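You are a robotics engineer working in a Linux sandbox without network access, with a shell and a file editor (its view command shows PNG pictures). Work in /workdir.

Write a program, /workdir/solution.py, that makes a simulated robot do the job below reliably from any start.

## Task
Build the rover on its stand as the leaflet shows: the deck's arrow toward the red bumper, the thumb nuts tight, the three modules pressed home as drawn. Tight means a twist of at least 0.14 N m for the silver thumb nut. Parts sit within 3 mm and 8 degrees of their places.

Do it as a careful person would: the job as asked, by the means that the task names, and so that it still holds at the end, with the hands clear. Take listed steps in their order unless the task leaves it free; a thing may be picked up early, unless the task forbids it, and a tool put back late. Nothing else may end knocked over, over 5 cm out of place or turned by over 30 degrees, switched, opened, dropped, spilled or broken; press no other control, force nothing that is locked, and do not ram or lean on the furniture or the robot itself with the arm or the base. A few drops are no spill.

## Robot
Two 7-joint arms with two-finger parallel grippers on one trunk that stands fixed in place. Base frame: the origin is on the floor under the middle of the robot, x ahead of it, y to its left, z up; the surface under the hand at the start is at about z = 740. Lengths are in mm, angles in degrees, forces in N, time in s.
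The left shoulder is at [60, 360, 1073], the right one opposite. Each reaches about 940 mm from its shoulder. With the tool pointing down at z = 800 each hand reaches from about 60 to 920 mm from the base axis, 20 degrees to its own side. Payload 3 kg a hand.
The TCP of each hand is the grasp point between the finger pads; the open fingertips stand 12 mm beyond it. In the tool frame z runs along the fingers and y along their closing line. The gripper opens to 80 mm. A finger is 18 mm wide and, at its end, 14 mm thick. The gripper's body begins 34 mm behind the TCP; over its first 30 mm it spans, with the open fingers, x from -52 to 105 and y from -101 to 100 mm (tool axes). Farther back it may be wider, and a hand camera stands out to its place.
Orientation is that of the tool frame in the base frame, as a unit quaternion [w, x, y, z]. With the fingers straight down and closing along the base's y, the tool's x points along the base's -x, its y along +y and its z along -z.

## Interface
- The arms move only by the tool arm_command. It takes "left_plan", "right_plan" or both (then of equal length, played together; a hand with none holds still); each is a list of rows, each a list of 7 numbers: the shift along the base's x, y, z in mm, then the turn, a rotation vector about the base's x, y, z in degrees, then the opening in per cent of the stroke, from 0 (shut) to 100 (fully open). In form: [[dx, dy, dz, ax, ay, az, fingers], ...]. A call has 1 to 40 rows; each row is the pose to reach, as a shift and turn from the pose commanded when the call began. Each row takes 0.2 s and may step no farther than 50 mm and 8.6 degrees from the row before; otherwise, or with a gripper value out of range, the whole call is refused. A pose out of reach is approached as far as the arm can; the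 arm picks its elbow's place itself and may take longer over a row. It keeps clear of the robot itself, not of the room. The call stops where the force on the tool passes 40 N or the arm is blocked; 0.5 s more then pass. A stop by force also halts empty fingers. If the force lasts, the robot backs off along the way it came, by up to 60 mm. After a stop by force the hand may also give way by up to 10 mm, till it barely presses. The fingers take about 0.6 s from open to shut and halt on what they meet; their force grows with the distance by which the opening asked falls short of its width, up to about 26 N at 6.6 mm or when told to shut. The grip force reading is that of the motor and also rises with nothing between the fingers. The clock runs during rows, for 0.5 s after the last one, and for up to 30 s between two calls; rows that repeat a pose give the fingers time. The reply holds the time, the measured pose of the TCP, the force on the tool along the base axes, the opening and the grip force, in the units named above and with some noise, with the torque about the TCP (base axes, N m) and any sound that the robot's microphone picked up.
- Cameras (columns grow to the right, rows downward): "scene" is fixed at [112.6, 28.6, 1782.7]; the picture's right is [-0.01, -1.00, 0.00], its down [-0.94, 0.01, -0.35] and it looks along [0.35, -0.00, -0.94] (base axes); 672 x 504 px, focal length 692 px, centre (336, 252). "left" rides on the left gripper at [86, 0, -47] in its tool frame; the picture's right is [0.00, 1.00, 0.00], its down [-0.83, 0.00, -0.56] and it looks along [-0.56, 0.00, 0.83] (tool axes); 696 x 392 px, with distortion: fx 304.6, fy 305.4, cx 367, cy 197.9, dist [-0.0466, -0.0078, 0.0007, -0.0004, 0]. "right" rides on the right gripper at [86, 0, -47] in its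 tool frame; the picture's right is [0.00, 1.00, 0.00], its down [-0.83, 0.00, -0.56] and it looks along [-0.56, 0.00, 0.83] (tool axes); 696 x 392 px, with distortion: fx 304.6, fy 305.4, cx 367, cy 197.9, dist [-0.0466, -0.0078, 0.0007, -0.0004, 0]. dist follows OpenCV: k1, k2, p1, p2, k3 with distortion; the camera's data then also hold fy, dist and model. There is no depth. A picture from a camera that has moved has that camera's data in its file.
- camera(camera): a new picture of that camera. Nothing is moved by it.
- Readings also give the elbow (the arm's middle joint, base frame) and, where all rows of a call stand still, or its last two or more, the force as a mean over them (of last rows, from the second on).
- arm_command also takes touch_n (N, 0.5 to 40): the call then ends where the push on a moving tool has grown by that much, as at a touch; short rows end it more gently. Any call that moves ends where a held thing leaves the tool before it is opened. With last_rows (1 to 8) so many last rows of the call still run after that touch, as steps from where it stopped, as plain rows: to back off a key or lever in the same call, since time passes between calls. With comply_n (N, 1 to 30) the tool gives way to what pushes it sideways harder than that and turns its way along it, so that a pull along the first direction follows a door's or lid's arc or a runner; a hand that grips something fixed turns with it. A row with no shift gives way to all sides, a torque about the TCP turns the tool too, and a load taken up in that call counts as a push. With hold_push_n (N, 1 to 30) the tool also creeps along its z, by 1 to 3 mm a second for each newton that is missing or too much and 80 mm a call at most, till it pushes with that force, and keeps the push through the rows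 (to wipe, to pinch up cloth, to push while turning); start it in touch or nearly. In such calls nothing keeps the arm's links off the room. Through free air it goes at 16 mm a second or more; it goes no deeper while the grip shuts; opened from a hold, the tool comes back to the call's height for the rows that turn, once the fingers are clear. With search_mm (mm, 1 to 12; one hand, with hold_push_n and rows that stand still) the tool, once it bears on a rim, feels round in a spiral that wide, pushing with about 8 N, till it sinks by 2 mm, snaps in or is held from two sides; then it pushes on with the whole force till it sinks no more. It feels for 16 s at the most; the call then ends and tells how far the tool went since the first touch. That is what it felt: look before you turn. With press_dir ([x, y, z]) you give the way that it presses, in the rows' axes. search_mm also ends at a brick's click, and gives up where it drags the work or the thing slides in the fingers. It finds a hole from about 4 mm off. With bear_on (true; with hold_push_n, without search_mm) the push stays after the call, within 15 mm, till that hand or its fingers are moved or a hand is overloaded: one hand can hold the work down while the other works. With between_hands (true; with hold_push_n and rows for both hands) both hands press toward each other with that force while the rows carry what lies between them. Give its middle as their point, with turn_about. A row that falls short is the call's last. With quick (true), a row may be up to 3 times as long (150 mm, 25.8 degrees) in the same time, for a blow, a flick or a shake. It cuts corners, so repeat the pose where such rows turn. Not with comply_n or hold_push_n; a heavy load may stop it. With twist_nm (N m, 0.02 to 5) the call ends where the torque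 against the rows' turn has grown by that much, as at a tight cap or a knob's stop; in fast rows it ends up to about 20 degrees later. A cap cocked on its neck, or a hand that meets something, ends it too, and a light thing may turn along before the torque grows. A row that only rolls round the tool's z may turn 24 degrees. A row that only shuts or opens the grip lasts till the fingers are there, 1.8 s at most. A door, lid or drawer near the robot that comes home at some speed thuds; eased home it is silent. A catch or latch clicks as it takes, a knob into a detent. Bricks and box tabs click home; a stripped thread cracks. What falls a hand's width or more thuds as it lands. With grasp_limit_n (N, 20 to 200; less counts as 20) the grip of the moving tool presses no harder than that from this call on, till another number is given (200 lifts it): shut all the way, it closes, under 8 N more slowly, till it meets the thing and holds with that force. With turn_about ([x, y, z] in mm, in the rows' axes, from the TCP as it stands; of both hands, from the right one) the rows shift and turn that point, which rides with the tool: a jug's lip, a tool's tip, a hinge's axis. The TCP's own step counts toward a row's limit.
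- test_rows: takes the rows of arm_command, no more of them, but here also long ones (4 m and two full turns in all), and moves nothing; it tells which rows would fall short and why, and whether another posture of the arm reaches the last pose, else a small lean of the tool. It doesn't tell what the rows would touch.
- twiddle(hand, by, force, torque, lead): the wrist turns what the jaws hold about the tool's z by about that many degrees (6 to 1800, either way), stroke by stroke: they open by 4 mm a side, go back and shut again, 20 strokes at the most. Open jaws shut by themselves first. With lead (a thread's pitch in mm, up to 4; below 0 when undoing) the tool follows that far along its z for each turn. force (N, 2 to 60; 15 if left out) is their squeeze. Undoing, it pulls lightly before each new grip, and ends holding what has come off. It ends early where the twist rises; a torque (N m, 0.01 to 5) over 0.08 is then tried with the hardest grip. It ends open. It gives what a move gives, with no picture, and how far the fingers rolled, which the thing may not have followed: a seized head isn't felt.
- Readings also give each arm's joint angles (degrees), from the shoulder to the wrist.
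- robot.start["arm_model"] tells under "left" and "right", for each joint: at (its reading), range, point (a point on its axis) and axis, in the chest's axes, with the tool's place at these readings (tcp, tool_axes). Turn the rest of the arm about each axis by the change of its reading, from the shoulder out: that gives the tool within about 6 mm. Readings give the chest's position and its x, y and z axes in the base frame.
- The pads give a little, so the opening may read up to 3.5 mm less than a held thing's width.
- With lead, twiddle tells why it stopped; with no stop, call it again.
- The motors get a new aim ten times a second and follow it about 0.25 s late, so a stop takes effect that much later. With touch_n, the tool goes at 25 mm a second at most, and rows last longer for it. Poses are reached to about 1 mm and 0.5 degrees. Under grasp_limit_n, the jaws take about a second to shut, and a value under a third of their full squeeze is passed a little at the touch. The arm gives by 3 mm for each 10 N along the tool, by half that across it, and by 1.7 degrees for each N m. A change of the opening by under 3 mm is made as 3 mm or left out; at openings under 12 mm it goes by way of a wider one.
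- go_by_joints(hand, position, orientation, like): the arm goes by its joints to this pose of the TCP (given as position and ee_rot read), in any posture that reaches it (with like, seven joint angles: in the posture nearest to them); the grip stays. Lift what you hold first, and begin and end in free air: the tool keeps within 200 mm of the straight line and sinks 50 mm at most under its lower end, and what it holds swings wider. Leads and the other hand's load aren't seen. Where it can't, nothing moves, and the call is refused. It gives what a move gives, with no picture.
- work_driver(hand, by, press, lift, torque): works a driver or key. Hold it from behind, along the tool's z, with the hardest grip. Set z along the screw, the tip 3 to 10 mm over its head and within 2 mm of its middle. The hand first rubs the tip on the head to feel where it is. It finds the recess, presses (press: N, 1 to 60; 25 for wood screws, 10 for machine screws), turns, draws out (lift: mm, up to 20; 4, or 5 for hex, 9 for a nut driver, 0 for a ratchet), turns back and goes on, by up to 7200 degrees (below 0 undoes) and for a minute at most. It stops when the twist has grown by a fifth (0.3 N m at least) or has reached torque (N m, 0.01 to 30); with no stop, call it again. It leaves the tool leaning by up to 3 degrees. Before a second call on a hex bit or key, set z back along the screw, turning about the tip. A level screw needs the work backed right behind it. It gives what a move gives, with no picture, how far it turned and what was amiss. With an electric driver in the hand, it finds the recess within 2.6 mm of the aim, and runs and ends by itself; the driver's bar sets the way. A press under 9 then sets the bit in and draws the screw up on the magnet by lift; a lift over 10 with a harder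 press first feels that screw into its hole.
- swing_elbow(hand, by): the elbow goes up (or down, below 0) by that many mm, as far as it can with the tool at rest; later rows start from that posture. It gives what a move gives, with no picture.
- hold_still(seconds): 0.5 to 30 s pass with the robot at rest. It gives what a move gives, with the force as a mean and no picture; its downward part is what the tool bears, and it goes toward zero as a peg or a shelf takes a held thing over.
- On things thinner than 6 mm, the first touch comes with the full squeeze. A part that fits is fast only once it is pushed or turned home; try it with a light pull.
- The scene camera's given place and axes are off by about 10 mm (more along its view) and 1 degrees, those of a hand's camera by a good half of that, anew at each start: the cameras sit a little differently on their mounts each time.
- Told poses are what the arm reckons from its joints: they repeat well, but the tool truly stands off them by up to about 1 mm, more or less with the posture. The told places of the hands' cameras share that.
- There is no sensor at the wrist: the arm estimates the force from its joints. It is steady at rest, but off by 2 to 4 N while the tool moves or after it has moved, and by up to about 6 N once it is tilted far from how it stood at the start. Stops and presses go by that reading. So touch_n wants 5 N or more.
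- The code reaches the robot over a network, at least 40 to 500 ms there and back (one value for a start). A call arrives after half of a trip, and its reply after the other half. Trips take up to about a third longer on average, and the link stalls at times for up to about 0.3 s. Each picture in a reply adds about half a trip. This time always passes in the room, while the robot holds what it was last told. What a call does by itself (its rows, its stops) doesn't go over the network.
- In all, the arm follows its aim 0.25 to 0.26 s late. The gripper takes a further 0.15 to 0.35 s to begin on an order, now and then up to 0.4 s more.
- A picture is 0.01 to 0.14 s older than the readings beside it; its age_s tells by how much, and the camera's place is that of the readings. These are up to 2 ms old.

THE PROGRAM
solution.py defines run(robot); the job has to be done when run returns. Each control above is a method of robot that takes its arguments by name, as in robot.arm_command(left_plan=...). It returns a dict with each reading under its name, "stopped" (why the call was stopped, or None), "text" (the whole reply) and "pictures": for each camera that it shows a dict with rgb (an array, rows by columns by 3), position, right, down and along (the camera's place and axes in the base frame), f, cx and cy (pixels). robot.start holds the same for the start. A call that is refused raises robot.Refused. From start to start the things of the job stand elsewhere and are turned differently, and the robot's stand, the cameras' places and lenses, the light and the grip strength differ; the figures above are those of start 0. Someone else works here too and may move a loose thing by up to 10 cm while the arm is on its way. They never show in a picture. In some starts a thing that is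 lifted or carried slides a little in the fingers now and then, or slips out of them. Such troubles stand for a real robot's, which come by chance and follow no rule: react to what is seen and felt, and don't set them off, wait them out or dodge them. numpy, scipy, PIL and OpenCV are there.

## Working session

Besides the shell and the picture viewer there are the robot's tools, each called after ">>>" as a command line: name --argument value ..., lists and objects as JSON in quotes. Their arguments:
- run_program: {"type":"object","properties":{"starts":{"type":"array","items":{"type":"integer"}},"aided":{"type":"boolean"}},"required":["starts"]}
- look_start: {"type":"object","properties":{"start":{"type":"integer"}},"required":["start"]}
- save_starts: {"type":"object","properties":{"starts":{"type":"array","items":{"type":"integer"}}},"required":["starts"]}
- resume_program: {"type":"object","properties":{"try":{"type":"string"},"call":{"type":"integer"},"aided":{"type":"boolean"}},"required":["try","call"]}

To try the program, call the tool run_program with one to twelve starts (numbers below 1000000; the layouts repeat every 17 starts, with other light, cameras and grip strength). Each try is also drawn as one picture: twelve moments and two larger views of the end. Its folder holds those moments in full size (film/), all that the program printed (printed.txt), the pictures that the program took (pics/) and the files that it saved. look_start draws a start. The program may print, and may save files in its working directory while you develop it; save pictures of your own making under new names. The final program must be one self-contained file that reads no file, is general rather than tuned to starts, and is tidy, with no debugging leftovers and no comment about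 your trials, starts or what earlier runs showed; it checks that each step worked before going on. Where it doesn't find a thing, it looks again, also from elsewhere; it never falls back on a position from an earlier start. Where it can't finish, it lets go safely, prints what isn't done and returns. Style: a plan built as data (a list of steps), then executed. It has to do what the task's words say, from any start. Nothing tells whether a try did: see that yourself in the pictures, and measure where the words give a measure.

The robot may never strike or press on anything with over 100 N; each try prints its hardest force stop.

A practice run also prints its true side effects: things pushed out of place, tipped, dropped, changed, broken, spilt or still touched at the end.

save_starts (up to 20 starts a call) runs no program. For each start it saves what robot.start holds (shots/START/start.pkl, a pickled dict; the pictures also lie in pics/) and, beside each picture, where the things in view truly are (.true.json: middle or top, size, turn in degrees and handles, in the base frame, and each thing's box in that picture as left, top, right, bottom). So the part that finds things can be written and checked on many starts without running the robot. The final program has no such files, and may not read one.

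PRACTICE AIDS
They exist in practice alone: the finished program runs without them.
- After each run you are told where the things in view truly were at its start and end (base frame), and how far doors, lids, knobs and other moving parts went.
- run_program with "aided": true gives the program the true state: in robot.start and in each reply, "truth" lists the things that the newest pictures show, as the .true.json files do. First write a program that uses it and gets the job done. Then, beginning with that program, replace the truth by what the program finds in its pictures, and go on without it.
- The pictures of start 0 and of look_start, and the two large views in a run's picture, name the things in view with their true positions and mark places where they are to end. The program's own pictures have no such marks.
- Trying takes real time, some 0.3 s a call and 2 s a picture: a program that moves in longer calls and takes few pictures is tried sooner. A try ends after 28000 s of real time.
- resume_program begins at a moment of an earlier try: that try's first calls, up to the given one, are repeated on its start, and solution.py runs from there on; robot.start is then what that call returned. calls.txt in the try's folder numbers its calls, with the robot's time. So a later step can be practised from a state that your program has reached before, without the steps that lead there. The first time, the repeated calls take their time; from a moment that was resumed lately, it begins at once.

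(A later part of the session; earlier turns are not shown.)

```bash
cd /workdir/dev; cat src/g_plan.py; cat src/d_fit.py
```

```text
# ---------------------------------------------------------------- planning grasps

Reach = namedtuple("Reach", "cost tool opening")
Transfer = namedtuple("Transfer", "cost arm width held pick put")
Drag = namedtuple("Drag", "cost arm tool opening shift")


def shell(shape, step):
    """Points all over a shape, its corners among them."""
    points = []
    for solid in shape.solids:
        ticks = [np.linspace(-1, 1, int(np.ceil(2 * half / step)) + 1) for half in solid.half]
        cube = np.array([p for p in itertools.product(*ticks) if max(map(abs, p[:2])) == 1 or p[2] == 1])
        if solid.axis == 2:
            cube = cube[(cube[:, 2] == 1) | (np.arange(len(cube)) % 5 == 0)]
            cube[:, :2] /= np.maximum(length(cube[:, :2]), 1)[:, None]
        points.append(solid.centre + cube * solid.half)
    points = np.concatenate(points)
    return points[shape.distance(points + 0.1 * Z) > -0.05]


FINGER_SHELL, PALM_SHELL = shell(FINGER, 4.4), shell(PALM, 9)
FINGER_CORNERS = np.array([(x, y, FINGERTIP) for x in (-9, 9) for y in (0, 14)])
PALM_CORNERS = np.array([(x, y, -34) for x in (-20, 20) for y in (-101, -50, 0, 50, 101)] + [(-60, 0, -106)]
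                        + [(x, y, z) for x, half, z in ((-53, 15, -44), (70, 22, -49), (107, 22, -49))
                           for y in (-half, half)])
GAPS = np.array([7, 4.5, 2.5])
# How a transfer may depart from a square grasp: by a turn about the tool's axes with which the jaws come at the part,
# to right it as they shut, and by an angle about their closing line by which they leave it tipped, to right itself.
SKEWS = [np.r_[askew, 0] for askew in (0 * Z, 13 * Z, -13 * Z, 12 * X, -12 * X, 25 * Z, -25 * Z)]
ODD_SKEWS = [np.array([x, y, z, 0]) for z in (0, -6, 6, -19, 19, -33, 33) for x in (0, -9, 9) for y in (-2.5, 2.5)]
TIPS = [np.array([0, 0, 0, tip]) for tip in (-10, 10, -25, 25, -40, 40)]
DISC = np.array([r * turn(a) @ X for r in np.linspace(0, 1, 6) for a in ROUND])
HOPELESS, LAST_RESORT = 10.0, 15.0


def finger_points(tools, openings):
    openings = np.broadcast_to(openings, len(tools))[:, None]
    return np.concatenate([carried(tools @ finger, FINGER_SHELL) for finger in finger_poses(openings)], 1)


def headroom(relief, points):
    return (points[..., 2] - relief.at(points)).min(-1)


def clearance(relief, points):
    """Like headroom, but points may also pass under an overhang."""
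    high = points[..., 2]
    under = np.minimum(high - relief.at(points, 1), -relief.at(points, 2) - high)
    return np.maximum(high - relief.at(points), under).min(-1)


def crowding(relief, tools, openings):
    """How tight these poses are for the hand: 0 with room all round, infinite where it would touch."""
    costs, palm = np.full(len(tools), np.inf), carried(tools, PALM_SHELL)
    free = (headroom(relief.wider[4], palm) > 2) & (palm[..., 0].max(1) < WALL - 30)
    palm, fingers = palm[free], finger_points(tools[free], np.broadcast_to(openings, len(tools))[free])
    low = clearance(relief.wider[1], fingers)
    costs[free] = (np.where(low > 1.2, 0.4 * ramp(low, 3, 1.2), np.inf)
                   + 1.2 * (clearance(relief.wider[2], fingers) < 1) + 0.5 * (clearance(relief.wider[4], fingers) < 1)
                   + 1.0 * (headroom(relief.wider[6], palm) < 3) + 0.5 * ramp(headroom(relief.wider[10], palm), 10, 2))
    for failed in relief.shunned:
        parallel = abs(np.sum(tools[:, :3, :3] * failed[:3, :3], 1)).min(1) > np.cos(np.radians(20))
        costs += 1.5 * parallel * (length(tools[:, :3, 3] - failed[:3, 3]) < 12)
    return costs


def pinching(relief, tools, widths):
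    """The risk that jaws which shut to these widths catch more than their part; infinite where they would."""
    pads = finger_points(tools, widths + 1)
    return (np.where(clearance(relief, pads) < 0, np.inf, 0) + 2.0 * (clearance(relief.wider[2], pads) < 0.5)
            + 0.3 * (clearance(relief.wider[4], pads) < 0.5))


def slant(downward):
    """The cost of a tool that doesn't point straight down, from the downward part of its axis."""
    degrees = np.degrees(np.arccos(np.clip(downward, -1, 1)))
    return np.where(degrees < 70, (degrees / 45) ** 2 + 3 * ramp(degrees, 50, 70), np.inf)


def best_reaches(relief, arms, tools, widths, costs, spans=None, gaps=GAPS):
    """For each arm and each row of alternative tool poses: the best of them, and how far the jaws can open there.

    The shut jaws are a width apart; open, they have to clear the part's span, which is more where it lies askew.
    """
    live = np.isfinite(costs)
    choices = np.minimum((widths if spans is None else spans)[np.nonzero(live)[0]] + 2 * gaps[:, None], STROKE)
    tight = np.array([extra + crowding(relief, tools[live], choice) for choice, extra in zip(choices, (0, 0.15, 0.6))])
    openings, total = np.zeros(costs.shape), costs.copy()
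    openings[live], total[live] = tight.argmin(0).choose(choices), costs[live] + tight.min(0)
    live = np.isfinite(total)
    total[live] += pinching(relief, tools[live], widths[np.nonzero(live)[0]])
    for back in (12, 28, 50):
        live = np.isfinite(total)
        total[live] += 0.3 * crowding(relief, backed_off(tools[live], back), openings[live])
    live, reaches = np.isfinite(total), []
    for arm in arms:
        mine = total.copy()
        if live.any():
            mine[live] += np.maximum(arm.strain(tools[live]), arm.strain(moved(backed_off(tools[live], 50), 60 * Z)))
        best = np.arange(len(tools)), mine.argmin(1)
        reaches.append(Reach(mine[best], tools[best], openings[best]))
    return reaches


def rough_costs(grasps, poses, relief):
    """For each grasp and pose of the part: the cost of the tool's slant, infinite where the hand plainly collides."""
    costs = slant(-grasps.tools[:, :3, 2] @ poses[:, 2, :3].T)
    fingers = finger_poses(np.minimum(grasps.widths + 2 * GAPS[-1], STROKE)[:, None])
    tips = np.concatenate([carried(grasps.tools @ finger, FINGER_CORNERS) for finger in fingers], 1)
    palm = carried(grasps.tools, PALM_CORNERS)
    for column, where in zip(costs.T, poses):
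        live = np.flatnonzero(np.isfinite(column))
        column[live[clearance(relief.wider[1], outward(where, tips[live])) < 1.2]] = np.inf
        live = np.flatnonzero(np.isfinite(column))
        column[live[headroom(relief.wider[4], outward(where, palm[live])) < 2]] = np.inf
    return costs


def search_transfer(kind, start, goals, relief, arms, askew, enough):
    """The best transfer with this skew that costs less than enough."""
    def skewed(grasps):
        slope = np.radians(length(askew[::2]))
        return grasps._replace(tools=grasps.tools @ pose(axes=turn(askew[:3])),
                               widths=grasps.widths / np.cos(slope) + 18 * np.tan(slope))

    def tipped(grasps):
        middles = np.einsum("nji,nj->ni", grasps.tools[:, :3, :3], kind.shape.middle - grasps.tools[:, :3, 3])
        return grasps._replace(tools=grasps.tools @ pose(middles, turn(askew[3] * Y)) @ pose(-middles))

    starts = start @ kind.alike
    ends = np.concatenate([goal @ kind.alike[:len(ROUND)] for _, goal in goals])
    picks = rough_costs(skewed(kind.grasps), starts, relief)
    picks += 3 * (kind.grasps.tools[:, :3, 1] @ starts[:, 2, :3].T) ** 2 * kind.round
    live = np.isfinite(picks.min(1)) & (skewed(kind.grasps).widths < STROKE - 5)
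    grasps, picks = Grasps(*(column[live] for column in kind.grasps)), picks[live]
    puts = 1.3 * rough_costs(tipped(grasps), ends, relief)
    puts += np.repeat([cost for cost, _ in goals], len(ends) // len(goals))
    bounds, best = grasps.costs + picks.min(1) + puts.min(1), None
    order = np.lexsort((bounds, grasps.families))
    ranks = np.arange(len(order)) - np.searchsorted(grasps.families[order], grasps.families[order])
    order = order[np.isin(ranks, (0, 1, 3, 7, 15, 31))]
    order, batch = order[np.argsort(bounds[order])], max(12, 400 // len(ends))
    for number in range(8):
        chosen, order = order[:batch * 2 ** number:2 ** number], order[batch * 2 ** number:]
        chosen = chosen[bounds[chosen] + skew_cost(askew) < enough - 0.15]
        if not len(chosen):
            break
        some = Grasps(*(column[chosen] for column in grasps))
        taking = best_reaches(relief, arms, starts @ skewed(some).tools[:, None], some.widths, picks[chosen],
                              skewed(some).widths)
        hopeless = np.where(np.isfinite(np.min([reach.cost for reach in taking], 0)), 0, np.inf)
        leaving = best_reaches(relief, arms, ends @ tipped(some).tools[:, None], some.widths,
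                               puts[chosen] + hopeless[:, None])
        for arm, pick, put in zip(arms, taking, leaving):
            costs = some.costs + pick.cost + put.cost + skew_cost(askew) + 0.15 * arms.index(arm)
            k = costs.argmin()
            if costs[k] < enough:
                enough = costs[k]
                best = Transfer(costs[k], arm, some.widths[k], inverse(some.tools[k]),
                                *(Reach(*(column[k] for column in reach)) for reach in (pick, put)))
    return best


def skew_cost(askew):
    return abs(askew) @ (0.16, 0.1, 0.1, 0.03)


def best_transfer(kind, start, goals, relief, arms, enough=HOPELESS, skews=SKEWS):
    """The best way for one hand to take a part from a pose to one of the goals, each a cost with a pose."""
    best = None
    for askew in skews:
        if skew_cost(askew) + 1 < enough:
            best = search_transfer(kind, start, goals, relief, arms, askew, enough) or best
            enough = best.cost if best else enough
    return best


def lowered(kind, where, relief):
    """A part's pose once it has come straight down onto what is under it."""
    return moved(where, -headroom(relief, outward(where, kind.skin)) * Z)


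def tipping_angle(kind, rest):
    """How far an evenly built part can be tipped from a rest and still falls back onto it; 0 for other parts."""
    degrees = np.arange(0, 90, 3)
    ups = turn(np.array(ROUND))[:, None] @ turn(np.outer(degrees, X)) @ Z @ turn_onto(Z, rest).T
    heights = np.max(ups @ (kind.shape.middle - kind.skin).T, -1)
    rising = heights.max(1) > heights[:, 0] + 0.5
    return degrees[heights[rising].argmax(1)].min() if len(kind.alike) > 1 else 0


def toppled(kind, where, relief):
    """A part's pose once it has come down onto the nearest of its steady sides."""
    ups = np.concatenate(kind.steady_rests @ (where @ kind.alike)[:, :3, :3].swapaxes(1, 2))
    axes = turn_onto(ups[ups[:, 2].argmax()], Z) @ where[:3, :3]
    return lowered(kind, pose(outward(where, kind.shape.middle) - axes @ kind.shape.middle, axes), relief)


def at_rest(finding, views, others, relief):
    """A part that seems to lie about on a steady side lies just so, unless the pictures speak against it."""
    kind, seen = finding.kind, finding.pose
    resting = min((toppled(kind, seen, support) for support in (BARE_BENCH, relief)), key=lambda at: apart(at, seen)[0])
    mm, degrees = apart(resting, seen)
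    level = mm < 5 and degrees < 14 and confirm(kind, resting, views, others, (10, 10, 0.5, 0.001, 0.001, 3))
    return level if level and (kind.round and degrees < 7 or level.share > finding.share - 0.08) else finding


def free_places(kind, relief):
    """Level places on the mat or the blocks where a part can be set down: those with the most room round them."""
    mat = [(x, y, MAT_TOP) for x in range(-340, 341, 10) for y in range(-175, 40, 10) if y < -125 or abs(x) > 210]
    places = np.array(mat + [(x, y, MAT_TOP + 22) for x, y in BLOCKS if kind.shape.radius < 32], float)
    level = relief.at(places[:, None] + 12 * DISC).min(1) > places[:, 2] - 1
    level &= BARE_BENCH.at(places[:, None] + 0.8 * (kind.shape.radius + 8) * DISC).min(1) > MAT_TOP - 1
    for room in (45, 30, 20, 10, 0, -6):
        free = level & (relief.wider[6].at(places[:, None] + (kind.shape.radius + room) * DISC).max(1)
                        < places[:, 2] + 1)
        if free.sum() > 15:
            break
    return places[free]


def stops_for(kind, rest, near, relief, count):
    """Poses, turned every way, in which a part can be set down with one side up."""
    places = free_places(kind, relief)
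    nearness = np.exp(-length(places - near) / 120)
    for yaw in RANDOM.uniform(0, 360) + 137.5 * np.arange(count if len(places) else 0):
        axes = turn(yaw * Z) @ turn_onto(rest, Z)
        yield lowered(kind, pose(RANDOM.choice(places, p=nearness / nearness.sum()) - axes @ kind.shape.middle, axes),
                      relief)


def best_turnover(kind, start, relief, arms, later):
    """The best way to tip a circuit board from its back onto its side, or to bring it to where that can be done."""
    near = np.r_[np.mean(BLOCKS, 0), MAT_TOP]
    sides = [(0, stop) for rest in kind.steady_rests[1:3] for stop in stops_for(kind, rest, near, later, 40)]
    direct, backs = best_transfer(kind, start, sides, relief, arms, skews=TIPS[2:]), []
    for stop in () if direct else stops_for(kind, -Z, near, later, 60):
        onward = best_transfer(kind, stop, sides, later, arms, HOPELESS - 1, TIPS[4:])
        backs += [(onward.cost, stop)] if onward else []
    return best_transfer(kind, start, backs, relief, arms, 2.5 * HOPELESS) if backs else direct


def best_stopover(kind, start, goals, relief, arms, later):
    """The best way to set a part down so that a new grasp takes it to its goal, or at least nearer to upright.

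    later is the relief as it will be when the part is taken up again.
    """
    if kind.shape in (CONTROLLER, DRIVER) and start[2, 2] < -0.7:
        return best_turnover(kind, start, relief, arms, later)
    aloft, options = [(0, moved(start, 100 * Z))], []
    for skews in (SKEWS, ODD_SKEWS):
        skews = [askew for askew in skews if search_transfer(kind, start, aloft, relief, arms, askew, LAST_RESORT)]
        if skews:
            break
    for rest in kind.steady_rests if skews else ():
        stops = []
        for stop in stops_for(kind, rest, start[:3, 3], later, 14):
            onward = best_transfer(kind, stop, goals, later, arms, 7, SKEWS[:1])
            stops.append((1.5 * onward.cost if onward else 12 + angle(rest, Z) / 20, stop))
            if sum(cost < 12 for cost, _ in stops) > 5:
                break
        tips = [skews[0] + tip for tip in TIPS if abs(tip[3]) < 0.65 * tipping_angle(kind, rest)]
        enough = LAST_RESORT + min((cost for cost, _ in stops), default=0)
        first = stops and best_transfer(kind, start, stops, relief, arms, enough, skews[:7] + tips)
        options += [first] if first else []
        if first and first.cost < 12:
            break
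    return min(options, key=lambda option: option.cost, default=None)


def way_out(kind, where, tool, width, relief):
    """The least shift that brings a grasped part and the fingers out from under whatever hangs over them."""
    def overhung(points):
        top, floor, ceiling = (relief.wider[1].at(points, layer) for layer in range(3))
        return (floor < points[..., 2]) & (points[..., 2] < np.minimum(top, 6 - ceiling))

    rays = 3 * Z + np.array([[far * turn(a) @ X for far in (0, 3, 6, 10, 15, 21, 28, 36, 45)] for a in ROUND])
    shifts = rays.reshape(-1, 3)
    points, fingers = carried(moved(where, shifts), kind.skin), finger_points(moved(tool, shifts), width)
    covered = np.maximum(overhung(points).mean(1), 0.01) + 0.3 * overhung(fingers).any(1)
    sunken = -clearance(relief, points)
    hand = np.concatenate([fingers, carried(moved(tool, shifts), PALM_SHELL)], 1)
    blocked = (sunken > max(sunken[0], 0) + 1) + 0.05 * np.sum(clearance(relief.wider[1], hand[:, :, None]) < 1.2, 1)
    costs = covered + 0.002 * length(shifts) + np.maximum.accumulate(blocked.reshape(rays.shape[:2]), 1).ravel()
    return shifts[costs.argmin()]


def drag_targets(kind, where, relief, arms):
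    """Shifts of a part along rays, and their costs: how far each leaves it from where it can well be grasped."""
    spot = outward(where, kind.shape.middle)
    shifts = np.array([[far * turn(a) @ X for far in range(0, 91, 10)] for a in ROUND])
    sunken = -clearance(relief, outward(where, kind.skin) + shifts[..., None, :])
    brink = (BARE_BENCH.at(spot + shifts - 20 * Y) < -1) & (shifts[..., 1] < -1)
    free = np.cumsum((sunken > max(sunken[0, 0], 0) + 1.5) | brink, 1) == 0
    costs = 20 + np.mean(np.maximum(relief.at((spot + shifts)[..., None, :] + 60 * DISC), 0), -1)
    for shift in shifts[:, 3::3][free[:, 3::3]]:
        there = moved(where, shift)
        transfer = best_transfer(kind, there, [(0, moved(there, 100 * Z))], relief, arms, skews=SKEWS[:1])
        if transfer:
            costs = np.minimum(costs, transfer.cost + length(shifts - shift) / 6)
    return shifts, np.where(free, costs + length(shifts) / 25, np.inf)


def best_drag(kind, where, relief, arms):
    """How the fingertips can drag a part by its top toward where it can be grasped; one that rolls, they cradle."""
    spot, rolls = outward(where, kind.shape.middle), kind.round and abs(where[2, 2]) < 0.3
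    opening = 1.4 * kind.shape.high[0] * rolls
    axes = np.array([tool_axes(yaw, lean) for yaw in range(0, 360, 10) for lean in (-6, -3, 0, 15, 30, 38, 45)])
    axes = axes[rolls * abs(axes[:, :, 1] @ where[:3, 2]) < 0.3]
    offsets = np.array([(x, y, -FINGERTIP) for x in (2, 8, 14)[:3 - rolls] for y in ((0,) if rolls else (0, -11, 11))])
    tools = np.concatenate(pose(spot, axes) @ pose(offsets)[:, None])
    gaps = headroom(BARE_BENCH.plus([(kind.shape, where)]), finger_points(tools, opening))
    tools = moved(tools, -np.outer(gaps + 0.5, Z))
    costs = slant(-tools[:, 2, 2]) + np.repeat(length(offsets[:, :2]) / 20, len(axes))
    reaches = best_reaches(relief, arms, tools[:, None], np.full(len(tools), opening), costs[:, None],
                           gaps=0 * GAPS[:1])
    costs = np.array([reach.cost for reach in reaches])
    shifts, worth = drag_targets(kind, where, relief, arms)
    options = []
    for which, k in np.transpose(np.unravel_index(np.argsort(costs, axis=None)[:30], costs.shape)):
        tight = crowding(relief, moved(tools[k], shifts.reshape(-1, 3)), opening).reshape(worth.shape)
        total = (costs[which, k] + np.maximum.accumulate(tight, 1) + worth)[:, 1:]
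        options.append(Drag(total.min(), arms[which], tools[k], opening, shifts[:, 1:].reshape(-1, 3)[total.argmin()]))
    return min((drag for drag in options if np.isfinite(drag.cost)), key=lambda drag: drag.cost, default=None)


# ---------------------------------------------------------------- fitting shapes to pictures

Match = namedtuple("Match", "view points pixels normals weights")


def match_edges(shape, where, view, others, reach):
    """Pairs a shape's edges with the picture's, up to reach pixels to either side."""
    shown = view.shows(view.project(outward(where, shape.edges[0])))
    index, across, sides = outline(shape, where, view.eye, others, shown)
    if len(index) < 6:
        return None
    points = outward(where, shape.edges[0][index])
    uv = view.project(points)
    along = unit(view.project(points + 0.1 * np.cross(unit(points - view.eye), across)) - uv)
    normals = along[:, ::-1] * (-1, 1)
    normals *= np.sign(np.sum(normals * (view.project(points + 0.1 * across) - uv), 1))[:, None]
    offsets, image = np.arange(-reach - 1.5, reach + 1.6, 0.5), view.balanced
    profile = sum(sample(image, (uv + shift * along)[:, None] + offsets[:, None] * normals[:, None], cv2.INTER_CUBIC)
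                  for shift in (-1, 0, 1)) / 3
    rise = (profile[:, 3:] + profile[:, 2:-1] - profile[:, 1:-2] - profile[:, :-3]) / 2
    offsets = (offsets[3:] + offsets[:-3]) / 2
    expected = unit(COLOURS[sides[:, 1]] - COLOURS[sides[:, 0]])
    rise = np.where(sides.max(1, keepdims=True) > METAL, np.einsum("ndc,nc->nd", rise, expected), length(rise))
    inner = rise[:, 1:-1]
    peaks = inner * (inner >= rise[:, 2:]) * (inner > rise[:, :-2]) * np.exp(-0.85 * (offsets[1:-1] / reach) ** 2)
    rows, best = np.arange(len(uv)), peaks.argmax(1) + 1
    before, top, after = (rise[rows, best + k] for k in (-1, 0, 1))
    shifts = offsets[best] + np.clip(0.25 * (before - after) / np.minimum(before - 2 * top + after, -1e-6), -0.5, 0.5)
    return Match(view, shape.edges[0][index], uv + shifts[:, None] * normals, normals,
                 ramp(top, 4, 24) * (peaks.max(1) > 0))


def edge_misses(matches, where):
    return np.concatenate([np.sum((m.view.project(outward(where, m.points)) - m.pixels) * m.normals, 1)
                           for m in matches])


def fit(shape, start, views, others=(), doubt=(20, 30), reaches=(4, 2.5, 1.5)):
    """Moves a shape till its edges lie on the pictures', trusting start within doubt (mm, degrees).

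    Gives the pose and the share of the edges that were found.
    """
    six, share = np.zeros(6), 0.0
    trust = np.diag(2 / np.repeat(doubt, 6 // len(doubt)) ** 2)
    for reach in reaches:
        matches = [m for view in views if (m := match_edges(shape, stepped(start, six), view, others, reach))]
        if not matches:
            return start, 0.0
        strengths = np.concatenate([m.weights for m in matches])
        misses = edge_misses(matches, stepped(start, six))
        rates = np.array([edge_misses(matches, stepped(start, six + 0.01 * e)) - misses for e in np.eye(6)]) / 0.01
        for scale in np.array([1, 0.6, 0.4, 0.3, 0.3]) * reach:
            weighted = rates * strengths / (1 + (misses / scale) ** 2) ** 2
            change = -np.linalg.solve(weighted @ rates.T + trust, weighted @ misses + trust @ six)
            six, misses = six + change, misses + change @ rates
        share = np.mean(np.sqrt(strengths) * (abs(misses) < 1))
    return stepped(start, six), share
```

```bash
cd /workdir/dev; cat src/f_arm.py; cat lib.py; cat ../runs/039_start690/printed.txt; cat ../runs/039_start693/printed.txt;  cat ../runs/039_start681/printed.txt
```

```text
# ---------------------------------------------------------------- the arms

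class Linkage:
    """The kinematics of one arm, for many postures at once."""

    def __init__(self, start, side):
        model, chest = start["arm_model"][side], pose(start["chest position"], np.transpose(start["chest axes"]))
        self.zero, self.points = np.array(model["at"]), outward(chest, model["point"])
        self.axes = unit(model["axis"]) @ chest[:3, :3].T
        self.tool = tool_pose(start, side)
        self.low, self.high = np.array(model["range"], float).T
        self.low[3], self.low[5], self.high[3] = 27, -26, 176

    def forward(self, joints):
        """Tool poses, wrist places, and how the tools move with each joint (in units of 200 mm and of radians)."""
        axes, at, spins, pivots = np.eye(3)[None], np.zeros((len(joints), 3)), [], []
        for axis, point, change in zip(self.axes, self.points, np.radians(joints - self.zero).T[..., None, None]):
            pivots.append(at + axes @ point)
            cross = np.cross(np.eye(3), axis)
            axes = axes @ (np.eye(3) + np.sin(change) * cross + (1 - np.cos(change)) * (cross @ cross))
            spins.append(axes @ axis)
            at = pivots[-1] - axes @ point
        tools, spins = pose(at, axes) @ self.tool, np.stack(spins, 1)
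        sweeps = np.cross(spins, tools[:, None, :3, 3] - np.stack(pivots, 1)) / 200
        return tools, pivots[5], np.concatenate([sweeps, spins], 2)

    def solve(self, tools):
        """Elbow-up postures for tool poses, their wrist places, and their strain: from 0, infinite out of reach."""
        wrists = tools[:, :3, 3] - 200 * tools[:, :3, 2] - self.points[0]
        bearing = np.degrees(np.arctan2(wrists[:, 1], wrists[:, 0]))
        yaw = np.degrees(np.arctan2(-tools[:, 1, 0] - tools[:, 0, 1], tools[:, 1, 1] - tools[:, 0, 0]))
        way = np.sign(self.axes[0, 2])
        joints = np.tile([0.0, 15, 0, 120, 0, 45, 0], (len(tools), 1))
        joints[:, 0], joints[:, 6] = way * bearing, way * (bearing - yaw)
        ease = np.array([1, 1, 0.05, 1, 1, 1, 1])[:, None]
        for _ in range(10):
            reached, wrists, rates = self.forward(joints)
            miss = difference(reached, tools) / np.repeat([200, np.degrees(1)], 3)
            push = np.linalg.solve(rates.swapaxes(1, 2) @ (ease * rates) + 1e-3 * np.eye(6), miss[..., None])
            change = np.degrees(ease * rates @ push)[..., 0]
            joints += change * np.minimum(1, 25 / (abs(change).max(1, keepdims=True) + 1e-9))
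        middle = (self.low[6] + self.high[6]) / 2
        joints[:, 6] = (joints[:, 6] - middle + 180) % 360 + middle - 180
        room = np.minimum(joints - self.low, self.high - joints).min(1)
        strain = ramp(room, 25, 6) ** 2 + ramp(abs(joints[:, 4]), 45, 130) + ramp(abs(joints[:, 2]), 10, 30)
        fine = (room > 6) & (length(miss) < 0.01) & (abs(joints[:, 4]) < 130) & (abs(joints[:, 2]) < 30)
        return joints, wrists, np.where(fine, strain, np.inf)


def tool_pose(readings, side):
    w, x, y, z = readings[side + "_ee_rot"]
    return pose(readings[side + "_position"], Rotation.from_quat([x, y, z, w]).as_matrix())


def tool_axes(yaw, lean=0):
    """Fingers down; the camera looks toward yaw, and more steeply as lean grows."""
    return turn(yaw * Z) @ turn((180 + lean) * Y)


def backed_off(tools, far):
    return tools @ pose(-far * Z)


class Setback(Exception):
    """Something didn't go as planned and has to be tried anew, after a look round the spot if one is given."""

    def __init__(self, message, spot=None):
        super().__init__(message)
        self.spot = spot


class Arm:
    """One arm with its hand, its camera and what it holds. Its poses are in the frame that it has been given."""

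    def __init__(self, robot, side):
        self.robot, self.side, self.outside = robot, side, 1 if side == "left" else -1
        self.linkage = Linkage(robot.start, side)
        self.reply, self.commanded, self.jaws = robot.start, tool_pose(robot.start, side), STROKE
        self.mount = inverse(self.commanded) @ camera_pose(robot.start["pictures"][side])
        self.frame, self.correction = np.eye(4), np.eye(4)
        self.load, self.held, self.barred, self.snapped = None, np.eye(4), [], False

    def reading(self, name):
        return np.array(self.reply[f"{self.side}_{name}"], float)

    @property
    def tool(self):
        return inverse(self.frame) @ tool_pose(self.reply, self.side)

    @property
    def aim(self):
        return inverse(self.frame) @ self.commanded

    def strain(self, tools):
        """How awkward these tool poses are for this arm; infinite where it can't take them."""
        _, wrists, strain = self.linkage.solve(self.frame @ tools)
        ends = np.array([wrists, (self.frame @ tools)[:, :3, 3]])
        crossing = np.max(-self.outside * ends[..., 1], 0)
        other_arm = length(ends[..., :2] - self.linkage.points[0, :2] * (1, -1)).min(0)
        folded = length(wrists - self.linkage.points[1])
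        along, _, high = inward(self.frame, wrists).T
        fine = (crossing < 280) & (high > 165) & (along < WALL - 95) & (other_arm > 235) & (wrists[:, 0] > 120)
        strain = strain + ramp(crossing, 0, 280) ** 2 + ramp(high, 215, 165) + ramp(other_arm, 300, 235)
        strain += ramp(folded, 280, 220) + ramp(wrists[:, 0], 200, 120)
        for mm, degrees in (apart(refused, tools) for refused in self.barred):
            strain += 6 * ramp(mm, 160, 80) * ramp(degrees, 60, 15)
        return np.where(fine, strain, np.inf)

    def play(self, poses, jaws=None, **guards):
        """Takes the tool through poses, with one opening or one for each; tells whether it went all the way."""
        openings = np.broadcast_to(np.clip(self.jaws if jaws is None else jaws, 0, STROKE), len(poses))
        for first in range(0, len(poses), 40):
            part = self.frame @ np.array(poses[first:first + 40])
            rows = np.c_[difference(self.commanded, part), 100 * openings[first:first + 40] / STROKE]
            self.reply = self.robot.arm_command(**{f"{self.side}_plan": rows.tolist()}, **guards)
            self.commanded, self.jaws = part[-1], rows[-1, 6] * STROKE / 100
            self.snapped |= self.heard("snap")
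            short = "out of reach" in self.reply["text"]
            if short:
                self.barred.append(poses[-1])
            if short or self.reply["stopped"]:
                self.commanded = tool_pose(self.reply, self.side)
                return False
        return True

    def slide(self, goal, step=35, **guards):
        """Goes straight to a pose, so many mm a row, and slower at the end."""
        six = difference(self.aim, goal)
        count = int(np.ceil(max(length(six[:3]) / step, length(six[3:]) / 7, 1)))
        shares = np.r_[np.arange(1, count), count - 0.3, count] / count
        return self.play(stepped(self.aim, shares[:, None] * six), **guards)

    def set_jaws(self, opening):
        if abs(opening - self.jaws) > 1:
            self.play([self.aim] * 2, opening)
        return self.reading("opening")

    def grip(self, limit=200):
        self.play([self.aim] * 2, 0, grasp_limit_n=limit)
        return self.reading("opening")

    def heard(self, sound):
        return any(line.startswith("heard") and sound in line for line in self.reply["text"].splitlines())

    def posture(self, goal):
        joints = self.linkage.solve((self.frame @ goal)[None])[0]
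        return np.clip(joints[0], self.linkage.low + 2, self.linkage.high - 2)

    def swing(self, goal, like=None):
        """Goes to a pose by the joints, and ends with the elbow up; tells whether the robot found a way."""
        target, like = self.frame @ goal, self.posture(goal) if like is None else like
        x, y, z, w = Rotation.from_matrix(target[:3, :3]).as_quat().tolist()
        try:
            self.reply = self.robot.go_by_joints(hand=self.side, position=target[:3, 3].tolist(),
                                                 orientation=[w, x, y, z], like=like.tolist())
        except self.robot.Refused:
            return False
        self.commanded = target
        if self.reply["stopped"] or max(apart(self.tool, goal)) > 4:
            self.commanded = tool_pose(self.reply, self.side)
            raise self.stoppage()
        return True

    def stoppage(self):
        why = f" ({self.reply['stopped']})" if self.reply["stopped"] else ""
        return Setback(f"the {self.side} hand didn't get all the way{why}")

    def cross(self, goal):
        """Swings to a pose, in short hops where the robot finds no long way; a pose that it won't take is barred."""
        if self.swing(goal):
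            return True
        postures = np.linspace(self.reading("joint angles"), self.posture(goal), 6)[1:-1]
        for number, (hop, posture) in enumerate(zip(inverse(self.frame) @ self.linkage.forward(postures)[0], postures)):
            if (self.swing(hop, posture) or number < 2 and self.slide(hop, 20)) and self.swing(goal):
                return True
        self.barred.append(goal)
        return False

    def settle(self, goal, within=0.3, **guards):
        """Creeps to a pose till the tool is measured there; the aim then differs by what the joints stick."""
        free = self.slide(goal, 6, **guards)
        for _ in range(4):
            miss = difference(self.tool, goal)
            if not free or length(self.reading("wrist_force")) > 9 or not within < length(miss[:3] * (1, 1, 0.5)) < 3:
                break
            free = self.play([stepped(self.aim, 0.7 * miss)])
        return free and apart(self.tool, goal)[0] < 2

    def sink(self, lowest, lag=2.6):
        """Lowers the tool to a height, or till it lags behind its aim, as it does by 3 mm for each 10 N."""
        free = self.tool[2, 3] - self.aim[2, 3]
        while self.tool[2, 3] > lowest and self.tool[2, 3] - self.aim[2, 3] < free + lag:
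            if not self.slide(moved(self.aim, -np.clip(self.tool[2, 3] - lowest, 1, lag + 0.4) * Z), 3):
                break

    def eyes(self, tools):
        return (tools @ self.mount @ self.correction)[..., :3, 3]

    def viewpoint(self, spot, far, axes):
        """The tool pose, with these axes, from which the camera looks at a spot."""
        camera = self.mount @ self.correction
        return pose(spot - axes @ outward(camera, (0, -0.1 * far, far)), axes)

    def pause(self, seconds):
        self.reply = self.robot.hold_still(seconds=seconds)

    def look(self):
        self.pause(0.5)
        picture = self.robot.camera(camera=self.side)["pictures"][self.side]
        return View(picture, self.mount, self.reading("opening")).placed(self.frame, self.correction)
import glob,pickle,time,sys,os
os.environ['OMP_NUM_THREADS']=os.environ['OPENBLAS_NUM_THREADS']='1'
for _f in sorted(glob.glob('/workdir/dev/src/*.py')): exec(compile(open(_f).read(),_f,'exec'))
np.set_printoptions(precision=2,suppress=True,linewidth=170)
def survey_file(s): return glob.glob(f'/workdir/runs/00[78]_start{s or 17}/survey.pkl')[0]
def save(name,ims,cols,sc=1):
    ims=[cv2.resize(np.clip(i,0,255).astype(np.uint8),None,fx=sc,fy=sc,interpolation=cv2.INTER_CUBIC if sc>1 else cv2.INTER_AREA) for i in ims]
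    ims=[i if i.ndim==3 else np.dstack([i]*3) for i in ims]
    h=max(i.shape[0] for i in ims); w=max(i.shape[1] for i in ims)
    W=np.zeros((h*((len(ims)+cols-1)//cols),w*cols,3),np.uint8)
    for k,i in enumerate(ims): W[h*(k//cols):h*(k//cols)+i.shape[0],w*(k%cols):w*(k%cols)+i.shape[1]]=i
    cv2.imwrite('/workdir/v/'+name+'.jpg',W[...,::-1],[1,92])
TRUTH=pickle.load(open('/workdir/dev/truth.pkl','rb'))
NAMES={'wheel drive':'wheel drive','rover battery':'battery','motor driver':'motor driver','rover controller':'controller','range sensor':'range sensor','silver thumb nut':'thumb nut','deck spacer':'spacer','rover deck':'deck'}
def true_kit(s): return pose(np.array([x['centre'] for x in TRUTH[s%17] if x['name']=='rover deck'][0])+(-20,255,-41),turn(-90*Z))
def load(s):
    d=pickle.load(open(survey_file(s),'rb')); c=pickle.load(open(f'/workdir/dev/cache/cal{s}.pkl','rb')); K=pose(c['K'][:3,3],turn(turn_vector(c['K'][:3,:3])*Z))
    return [View(e['pic'],inverse(tool_pose(e['read'],e['hand']))@camera_pose(e['pic']),80).placed(K,c['C'][e['hand']]) for e in d['log']],K,inward(K,c['pts'])
def crop(v,spot,half,bodies=(),size=360,others=()):
    """aimed crop with outlines of bodies"""
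    spot=np.array(spot,float); far=length(spot-v.eye); ax=v.pose[:3,:3]@turn_onto(Z,inward(v.pose,spot)); f=size/2*far/half
    st=(np.arange(size)-(size-1)/2)/f; rays=np.dstack([*np.meshgrid(st,st),np.ones((size,size))])@ax.T
    im=np.clip(sample(v.balanced,v.project(v.eye+far*rays),cv2.INTER_CUBIC),0,255); im=(255*(im/255)**.8).astype(np.uint8)
    for sh,P in bodies:
        k=outline(sh,P,v.eye,[b for b in list(bodies)+list(others) if b[1] is not P])[0]; c=(outward(P,sh.edges[0][k])-v.eye)@ax
        for q in c[:,:2]/c[:,2:]*f+(size-1)/2:
            if abs(q).max()<5000: cv2.circle(im,tuple(np.rint(q*8).astype(int).tolist()),6,(255,0,255),-1,cv2.LINE_AA,3)
    return im
def load4():
    K=true_kit(0); out=[]
    for h,H in (('l','left'),('r','right')):
        x=pickle.load(open(f'/workdir/dev/cal_{h}.pkl','rb'))['x']
        for f in sorted(glob.glob(f'/workdir/runs/004_start0/{h}[0-9]*.pkl')):
            d=pickle.load(open(f,'rb')); r=[v for k,v in d.items() if isinstance(v,dict) and H+'_position' in v][0]
            out.append(View(d['pic'],inverse(tool_pose(r,H))@camera_pose(d['pic']),80).placed(K,nudge(x)))
    return out,K
def rundir(r): return glob.glob(f'/workdir/runs/*{r.split("/")[0]}_start{r.split("/")[1]}')[0]
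def getview(r,n):
    d=pickle.load(open(f'{rundir(r)}/views/{n}.pkl','rb')); v=View.__new__(View); v.__dict__.update(d['view']); v.rgb=cv2.imdecode(d['png'],1); v.d=d
    v.things=[(t[0],v.tool@d['held'] if d['load'] is not None and k==d['load'] else t[1]) for k,t in enumerate(d['things'])]
    return v
def viewnums(r): return sorted(int(os.path.basename(f)[:-4]) for f in glob.glob(rundir(r)+'/views/*.pkl'))
class Refused(Exception): pass
class FakeRobot:
    start={}; Refused=Refused
def restore(r,n):
    d=pickle.load(open(f'{rundir(r)}/ck{n}.pkl','rb')); b=Builder.__new__(Builder); b.arms=[]
    for x in d['arms']:
        a=Arm.__new__(Arm); a.linkage=Linkage.__new__(Linkage); a.linkage.__dict__.update(x.pop('link')); a.barred=[]; a.__dict__.update(x,load=None); b.arms.append(a)
    b.working=next((a for a in b.arms if a.side==d['working']),None)
    b.scene=Scene([(Shape([Solid(*x) for x in s],st),p) for s,st,p in d['fixed']])
    for n,p,seat,so,*fast in d['things']:
        t=Thing(KINDS[n],p); t.fast=any(fast); t.stopovers=so; t.seat=next((s for s in SEATS if s.name==seat),None); b.scene.things.append(t)
    return b
def fmt(p): return f"({p[0,3]:.1f},{p[1,3]:.1f},{p[2,3]:.1f} t{angle(p[:3,2],Z):.0f})"
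def ftr(tr): return tr and f"{tr.arm.side} c{tr.cost:.1f} w{tr.width:.0f} op{tr.pick.opening:.0f}/{tr.put.opening:.0f} {angle(tr.pick.tool[:3,2],-Z):.0f}/{angle(tr.put.tool[:3,2],-Z):.0f} -> {fmt(tr.put.tool@tr.held)}"
place the front left wheel drive: the right hand didn't get all the way (stopped in row 5 (right hand): the held thing left the tool; the commanded pose is now the measured one)
place the front right wheel drive: no wheel drive lies where a hand can take it
place the front right wheel drive: no wheel drive lies where a hand can take it
place the front right wheel drive: no wheel drive lies where a hand can take it
place the front right wheel drive: no wheel drive lies where a hand can take it
place the front right wheel drive: no wheel drive lies where a hand can take it
place the front right wheel drive: no wheel drive lies where a hand can take it
place the front right wheel drive: no wheel drive lies where a hand can take it
place the front right wheel drive: no wheel drive lies where a hand can take it
place the front right wheel drive: no wheel drive lies where a hand can take it
place the front right wheel drive: no wheel drive lies where a hand can take it
Not done: place the front right wheel drive, place the battery, place the rear left spacer, place the front left spacer, place the rear right spacer, place the front right spacer, check the parts under the deck, place the deck, place the rear left thumb nut, tighten the rear left thumb nut, place the front left thumb nut, tighten the front left thumb nut, place the rear right thumb nut, tighten the rear right thumb nut, place the front right thumb nut, tighten the front right thumb nut, place the controller, press the controller, place the motor driver, press the motor driver, place the range sensor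, press the range sensor, check the rover
place the front right wheel drive: the left hand didn't get all the way (stopped (left hand): the held thing left the tool; the commanded pose is now the measured one)
The rover is built.
place the rear left wheel drive: the wheel drive isn't where it was
The rover is built.
```

```bash
cd /workdir/runs/039_start690; ls; head -c 1200 calls.txt; echo; grep -n -i "left the tool\|stopped" calls.txt | head; wc -l calls.txt; ls pics | wc -l; cat /workdir/dev/sheet2.py
```

```text
calls.txt
film
film.png
pics
printed.txt
solution.py
1 1.5 s go_by_joints
2 3.4 s go_by_joints
3 4.6 s hold_still
4 4.8 s camera
5 6.2 s hold_still
6 6.4 s camera
7 11.3 s go_by_joints
8 13.9 s go_by_joints
9 15.2 s hold_still
10 15.4 s camera
11 17.6 s go_by_joints
12 18.8 s hold_still
13 19.1 s camera
14 21.2 s go_by_joints
15 22.5 s hold_still
16 22.7 s camera
17 24.6 s go_by_joints
18 25.8 s hold_still
19 26.1 s camera
20 28.2 s go_by_joints
21 29.5 s hold_still
22 29.7 s camera
23 32.9 s go_by_joints
24 34.2 s hold_still
25 34.4 s camera
26 36.3 s go_by_joints
27 37.5 s hold_still
28 37.8 s camera
29 39.7 s go_by_joints
30 41.0 s hold_still
31 41.2 s camera
32 43.4 s go_by_joints
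33 44.7 s hold_still
34 44.9 s camera
35 47.2 s go_by_joints
36 48.5 s hold_still
37 48.7 s camera
38 51.0 s go_by_joints
39 52.3 s hold_still
40 52.5 s camera
41 55.2 s go_by_joints
42 56.5 s hold_still
43 56.7 s camera
44 60.6 s go_by_joints
45 63.9 s go_by_joints
46 65.1 s hold_still
47 65.3 s camera
48 67.7 s go_by_joints
49 68.9 s hold_still
50 69.2 s camera
51 71.4 s go_by_joints
52 72.6 s hold_still
53 72.8 s camera
54 74.8 s go_by_joints
55 76.0 s hold_still
56 76.2 s camera
57 78.3 s go_by_joints
58 79.5 s hold_still
59 79.8 s camera
60 83.0 s 
2165 calls.txt
1350
import sys,glob,os,cv2,numpy as np
r,t0,t1=sys.argv[1],float(sys.argv[2]),float(sys.argv[3]); step=int(sys.argv[4]) if len(sys.argv)>4 else 1
d=glob.glob(f'/workdir/runs/*{r.split("/")[0]}_start{r.split("/")[1]}')[0]
T={int(l.split()[0]):float(l.split()[1]) for l in open(d+'/calls.txt')}
fs=[(int(os.path.basename(f).split('_')[0]),f) for f in glob.glob(d+'/pics/*.png')]
fs=[(n,f) for n,f in sorted(fs) if n and t0<=T.get(n,1e9)<=t1][::step][:20]
ims=[]
for n,f in fs:
    i=cv2.resize(cv2.imread(f),(400,225),interpolation=cv2.INTER_AREA); cv2.putText(i,f'{n} {T[n]:.0f}s {os.path.basename(f).split("_")[1][0]}',(4,16),0,0.55,(0,0,255),2); ims.append(i)
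while len(ims)%4: ims.append(0*ims[0])
cv2.imwrite('/workdir/v/sheet.jpg',np.vstack([np.hstack(ims[k:k+4]) for k in range(0,len(ims),4)]),[1,88]); print([n for n,_ in fs])
```

```bash
cd /workdir/runs/039_start690; sed -n 130,420p calls.txt | awk '{printf "%s:%s:%s ", $1,$2,substr($4,1,3)} END{print ""}'; cd /workdir/dev; python sheet2.py 39/690 130 330
```

```text
130:214.8:arm 131:216.0:hol 132:216.3:cam 133:218.2:go_ 134:219.5:hol 135:219.7:cam 136:223.3:go_ 137:224.6:hol 138:224.8:cam 139:227.0:arm 140:231.2:go_ 141:233.2:go_ 142:234.4:hol 143:234.7:cam 144:239.2:go_ 145:240.4:hol 146:240.7:cam 147:243.6:go_ 148:244.9:hol 149:245.1:cam 150:248.3:go_ 151:249.6:hol 152:249.8:cam 153:255.1:go_ 154:256.3:hol 155:256.6:cam 156:260.1:go_ 157:261.3:hol 158:261.5:cam 159:265.8:go_ 160:267.1:hol 161:267.3:cam 162:271.0:go_ 163:272.2:hol 164:272.5:cam 165:274.5:go_ 166:275.7:hol 167:276.0:cam 168:280.6:go_ 169:281.8:hol 170:282.1:cam 171:285.9:go_ 172:287.1:hol 173:287.4:cam 174:289.1:go_ 175:290.4:hol 176:290.6:cam 177:294.9:go_ 178:296.2:hol 179:296.4:cam 180:300.1:go_ 181:301.3:hol 182:301.6:cam 183:307.4:go_ 184:309.9:go_ 185:311.2:hol 186:311.4:cam 187:315.4:go_ 188:316.6:hol 189:316.9:cam 190:323.7:go_ 191:324.9:hol 192:325.2:cam 193:327.3:arm 194:328.6:hol 195:329.0:cam 196:333.0:go_ 197:334.2:hol 198:334.5:cam 199:338.4:go_ 200:339.7:hol 201:339.9:cam 202:343.5:go_ 203:344.7:hol 204:344.9:cam 205:347.8:go_ 206:349.0:hol 207:349.3:cam 208:352.1:go_ 209:353.4:hol 210:353.6:cam 211:355.4:go_ 212:356.7:hol 213:356.9:cam 214:359.0:go_ 215:360.2:hol 216:360.5:cam 217:363.9:go_ 218:365.1:hol 219:365.4:cam 220:367.5:go_ 221:368.7:hol 222:369.0:cam 223:370.8:go_ 224:372.1:hol 225:372.3:cam 226:374.3:go_ 227:375.5:hol 228:375.8:cam 229:378.0:go_ 230:379.2:hol 231:379.4:cam 232:381.8:go_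 233:383.1:hol 234:383.3:cam 235:386.3:go_ 236:387.6:hol 237:387.8:cam 238:391.8:go_ 239:395.3:go_ 240:396.5:hol 241:396.8:cam 242:398.9:go_ 243:400.2:hol 244:400.4:cam 245:402.7:go_ 246:403.9:hol 247:404.2:cam 248:406.1:go_ 249:407.4:hol 250:407.6:cam 251:409.7:go_ 252:411.0:hol 253:411.2:cam 254:414.2:go_ 255:415.5:hol 256:415.7:cam 257:417.5:go_ 258:418.7:hol 259:418.9:cam 260:421.1:go_ 261:422.3:hol 262:422.6:cam 263:424.8:go_ 264:426.1:hol 265:426.3:cam 266:428.5:go_ 267:429.8:hol 268:430.0:cam 269:432.0:go_ 270:433.3:hol 271:433.5:cam 272:436.2:go_ 273:437.4:hol 274:437.6:cam 275:449.6:go_ 276:450.9:hol 277:451.1:cam 278:453.4:go_ 279:454.6:hol 280:454.9:cam 281:457.7:go_ 282:459.0:hol 283:459.2:cam 284:461.9:go_ 285:463.2:hol 286:463.4:cam 287:468.2:go_ 288:469.4:hol 289:469.7:cam 290:475.8:go_ 291:477.0:hol 292:477.2:cam 293:480.4:go_ 294:481.6:hol 295:481.9:cam 296:486.2:go_ 297:487.4:hol 298:487.7:cam 299:490.3:go_ 300:491.6:hol 301:491.8:cam 302:494.6:go_ 303:495.9:hol 304:496.1:cam 305:500.6:go_ 306:501.9:hol 307:502.1:cam 308:505.0:go_ 309:506.2:hol 310:506.5:cam 311:511.3:go_ 312:512.5:hol 313:512.8:cam 314:514.7:arm 315:515.9:arm 316:518.2:go_ 317:519.5:arm 318:520.7:hol 319:521.0:cam 320:523.5:arm 321:525.2:arm 322:526.8:arm 323:528.4:arm 324:529.5:arm 325:531.5:arm 326:536.0:go_ 327:538.1:arm 328:539.4:hol 329:539.6:cam 330:541.4:arm 331:542.4:arm 332:543.3:arm 333:544.4:arm 334:545.3:arm 335:546.4:arm 336:547.6:arm 337:548.7:arm 338:549.9:arm 339:551.2:arm 340:552.5:arm 341:553.9:arm 342:555.8:arm 343:557.1:hol 344:557.3:cam 345:578.5:go_ 346:579.8:hol 347:580.0:cam 348:581.3:arm 349:584.6:go_ 350:585.9:arm 351:587.1:hol 352:587.4:cam 353:590.2:arm 354:591.2:arm 355:592.9:arm 356:594.5:arm 357:596.1:arm 358:597.2:arm 359:598.7:arm 360:601.1:go_ 361:602.7:arm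 362:603.9:hol 363:604.1:cam 364:606.3:arm 365:607.9:arm 366:609.8:arm 367:629.2:arm 368:631.1:go_ 369:632.3:hol 370:632.6:cam 371:635.2:go_ 372:636.4:hol 373:636.7:cam 374:639.0:arm 375:640.7:arm 376:642.5:arm 377:644.1:arm 378:645.2:arm 379:646.6:arm 380:650.1:go_ 381:651.4:arm 382:652.6:hol 383:652.9:cam 384:655.2:arm 385:656.7:arm 386:658.7:arm 387:661.4:arm 388:663.7:go_ 389:665.0:arm 390:666.2:hol 391:666.5:cam 392:668.2:arm 393:670.1:go_ 394:671.4:arm 395:672.7:hol 396:672.9:cam 397:675.1:arm 398:676.9:arm 399:677.8:arm 400:678.8:arm 401:680.3:arm 402:681.9:arm 403:683.0:arm 404:684.7:arm 405:686.5:go_ 406:688.2:arm 407:689.5:hol 408:689.7:cam 409:691.4:arm 410:692.3:arm 411:693.2:arm 412:694.1:arm 413:695.1:arm 414:696.2:arm 415:697.4:arm 416:698.5:arm 417:699.6:arm 418:700.8:arm 419:702.2:arm 420:703.7:arm 
[83, 87, 90, 94, 97, 102, 107, 119, 135, 140, 146, 159, 162, 165, 171, 174, 178, 181, 184, 188]
```

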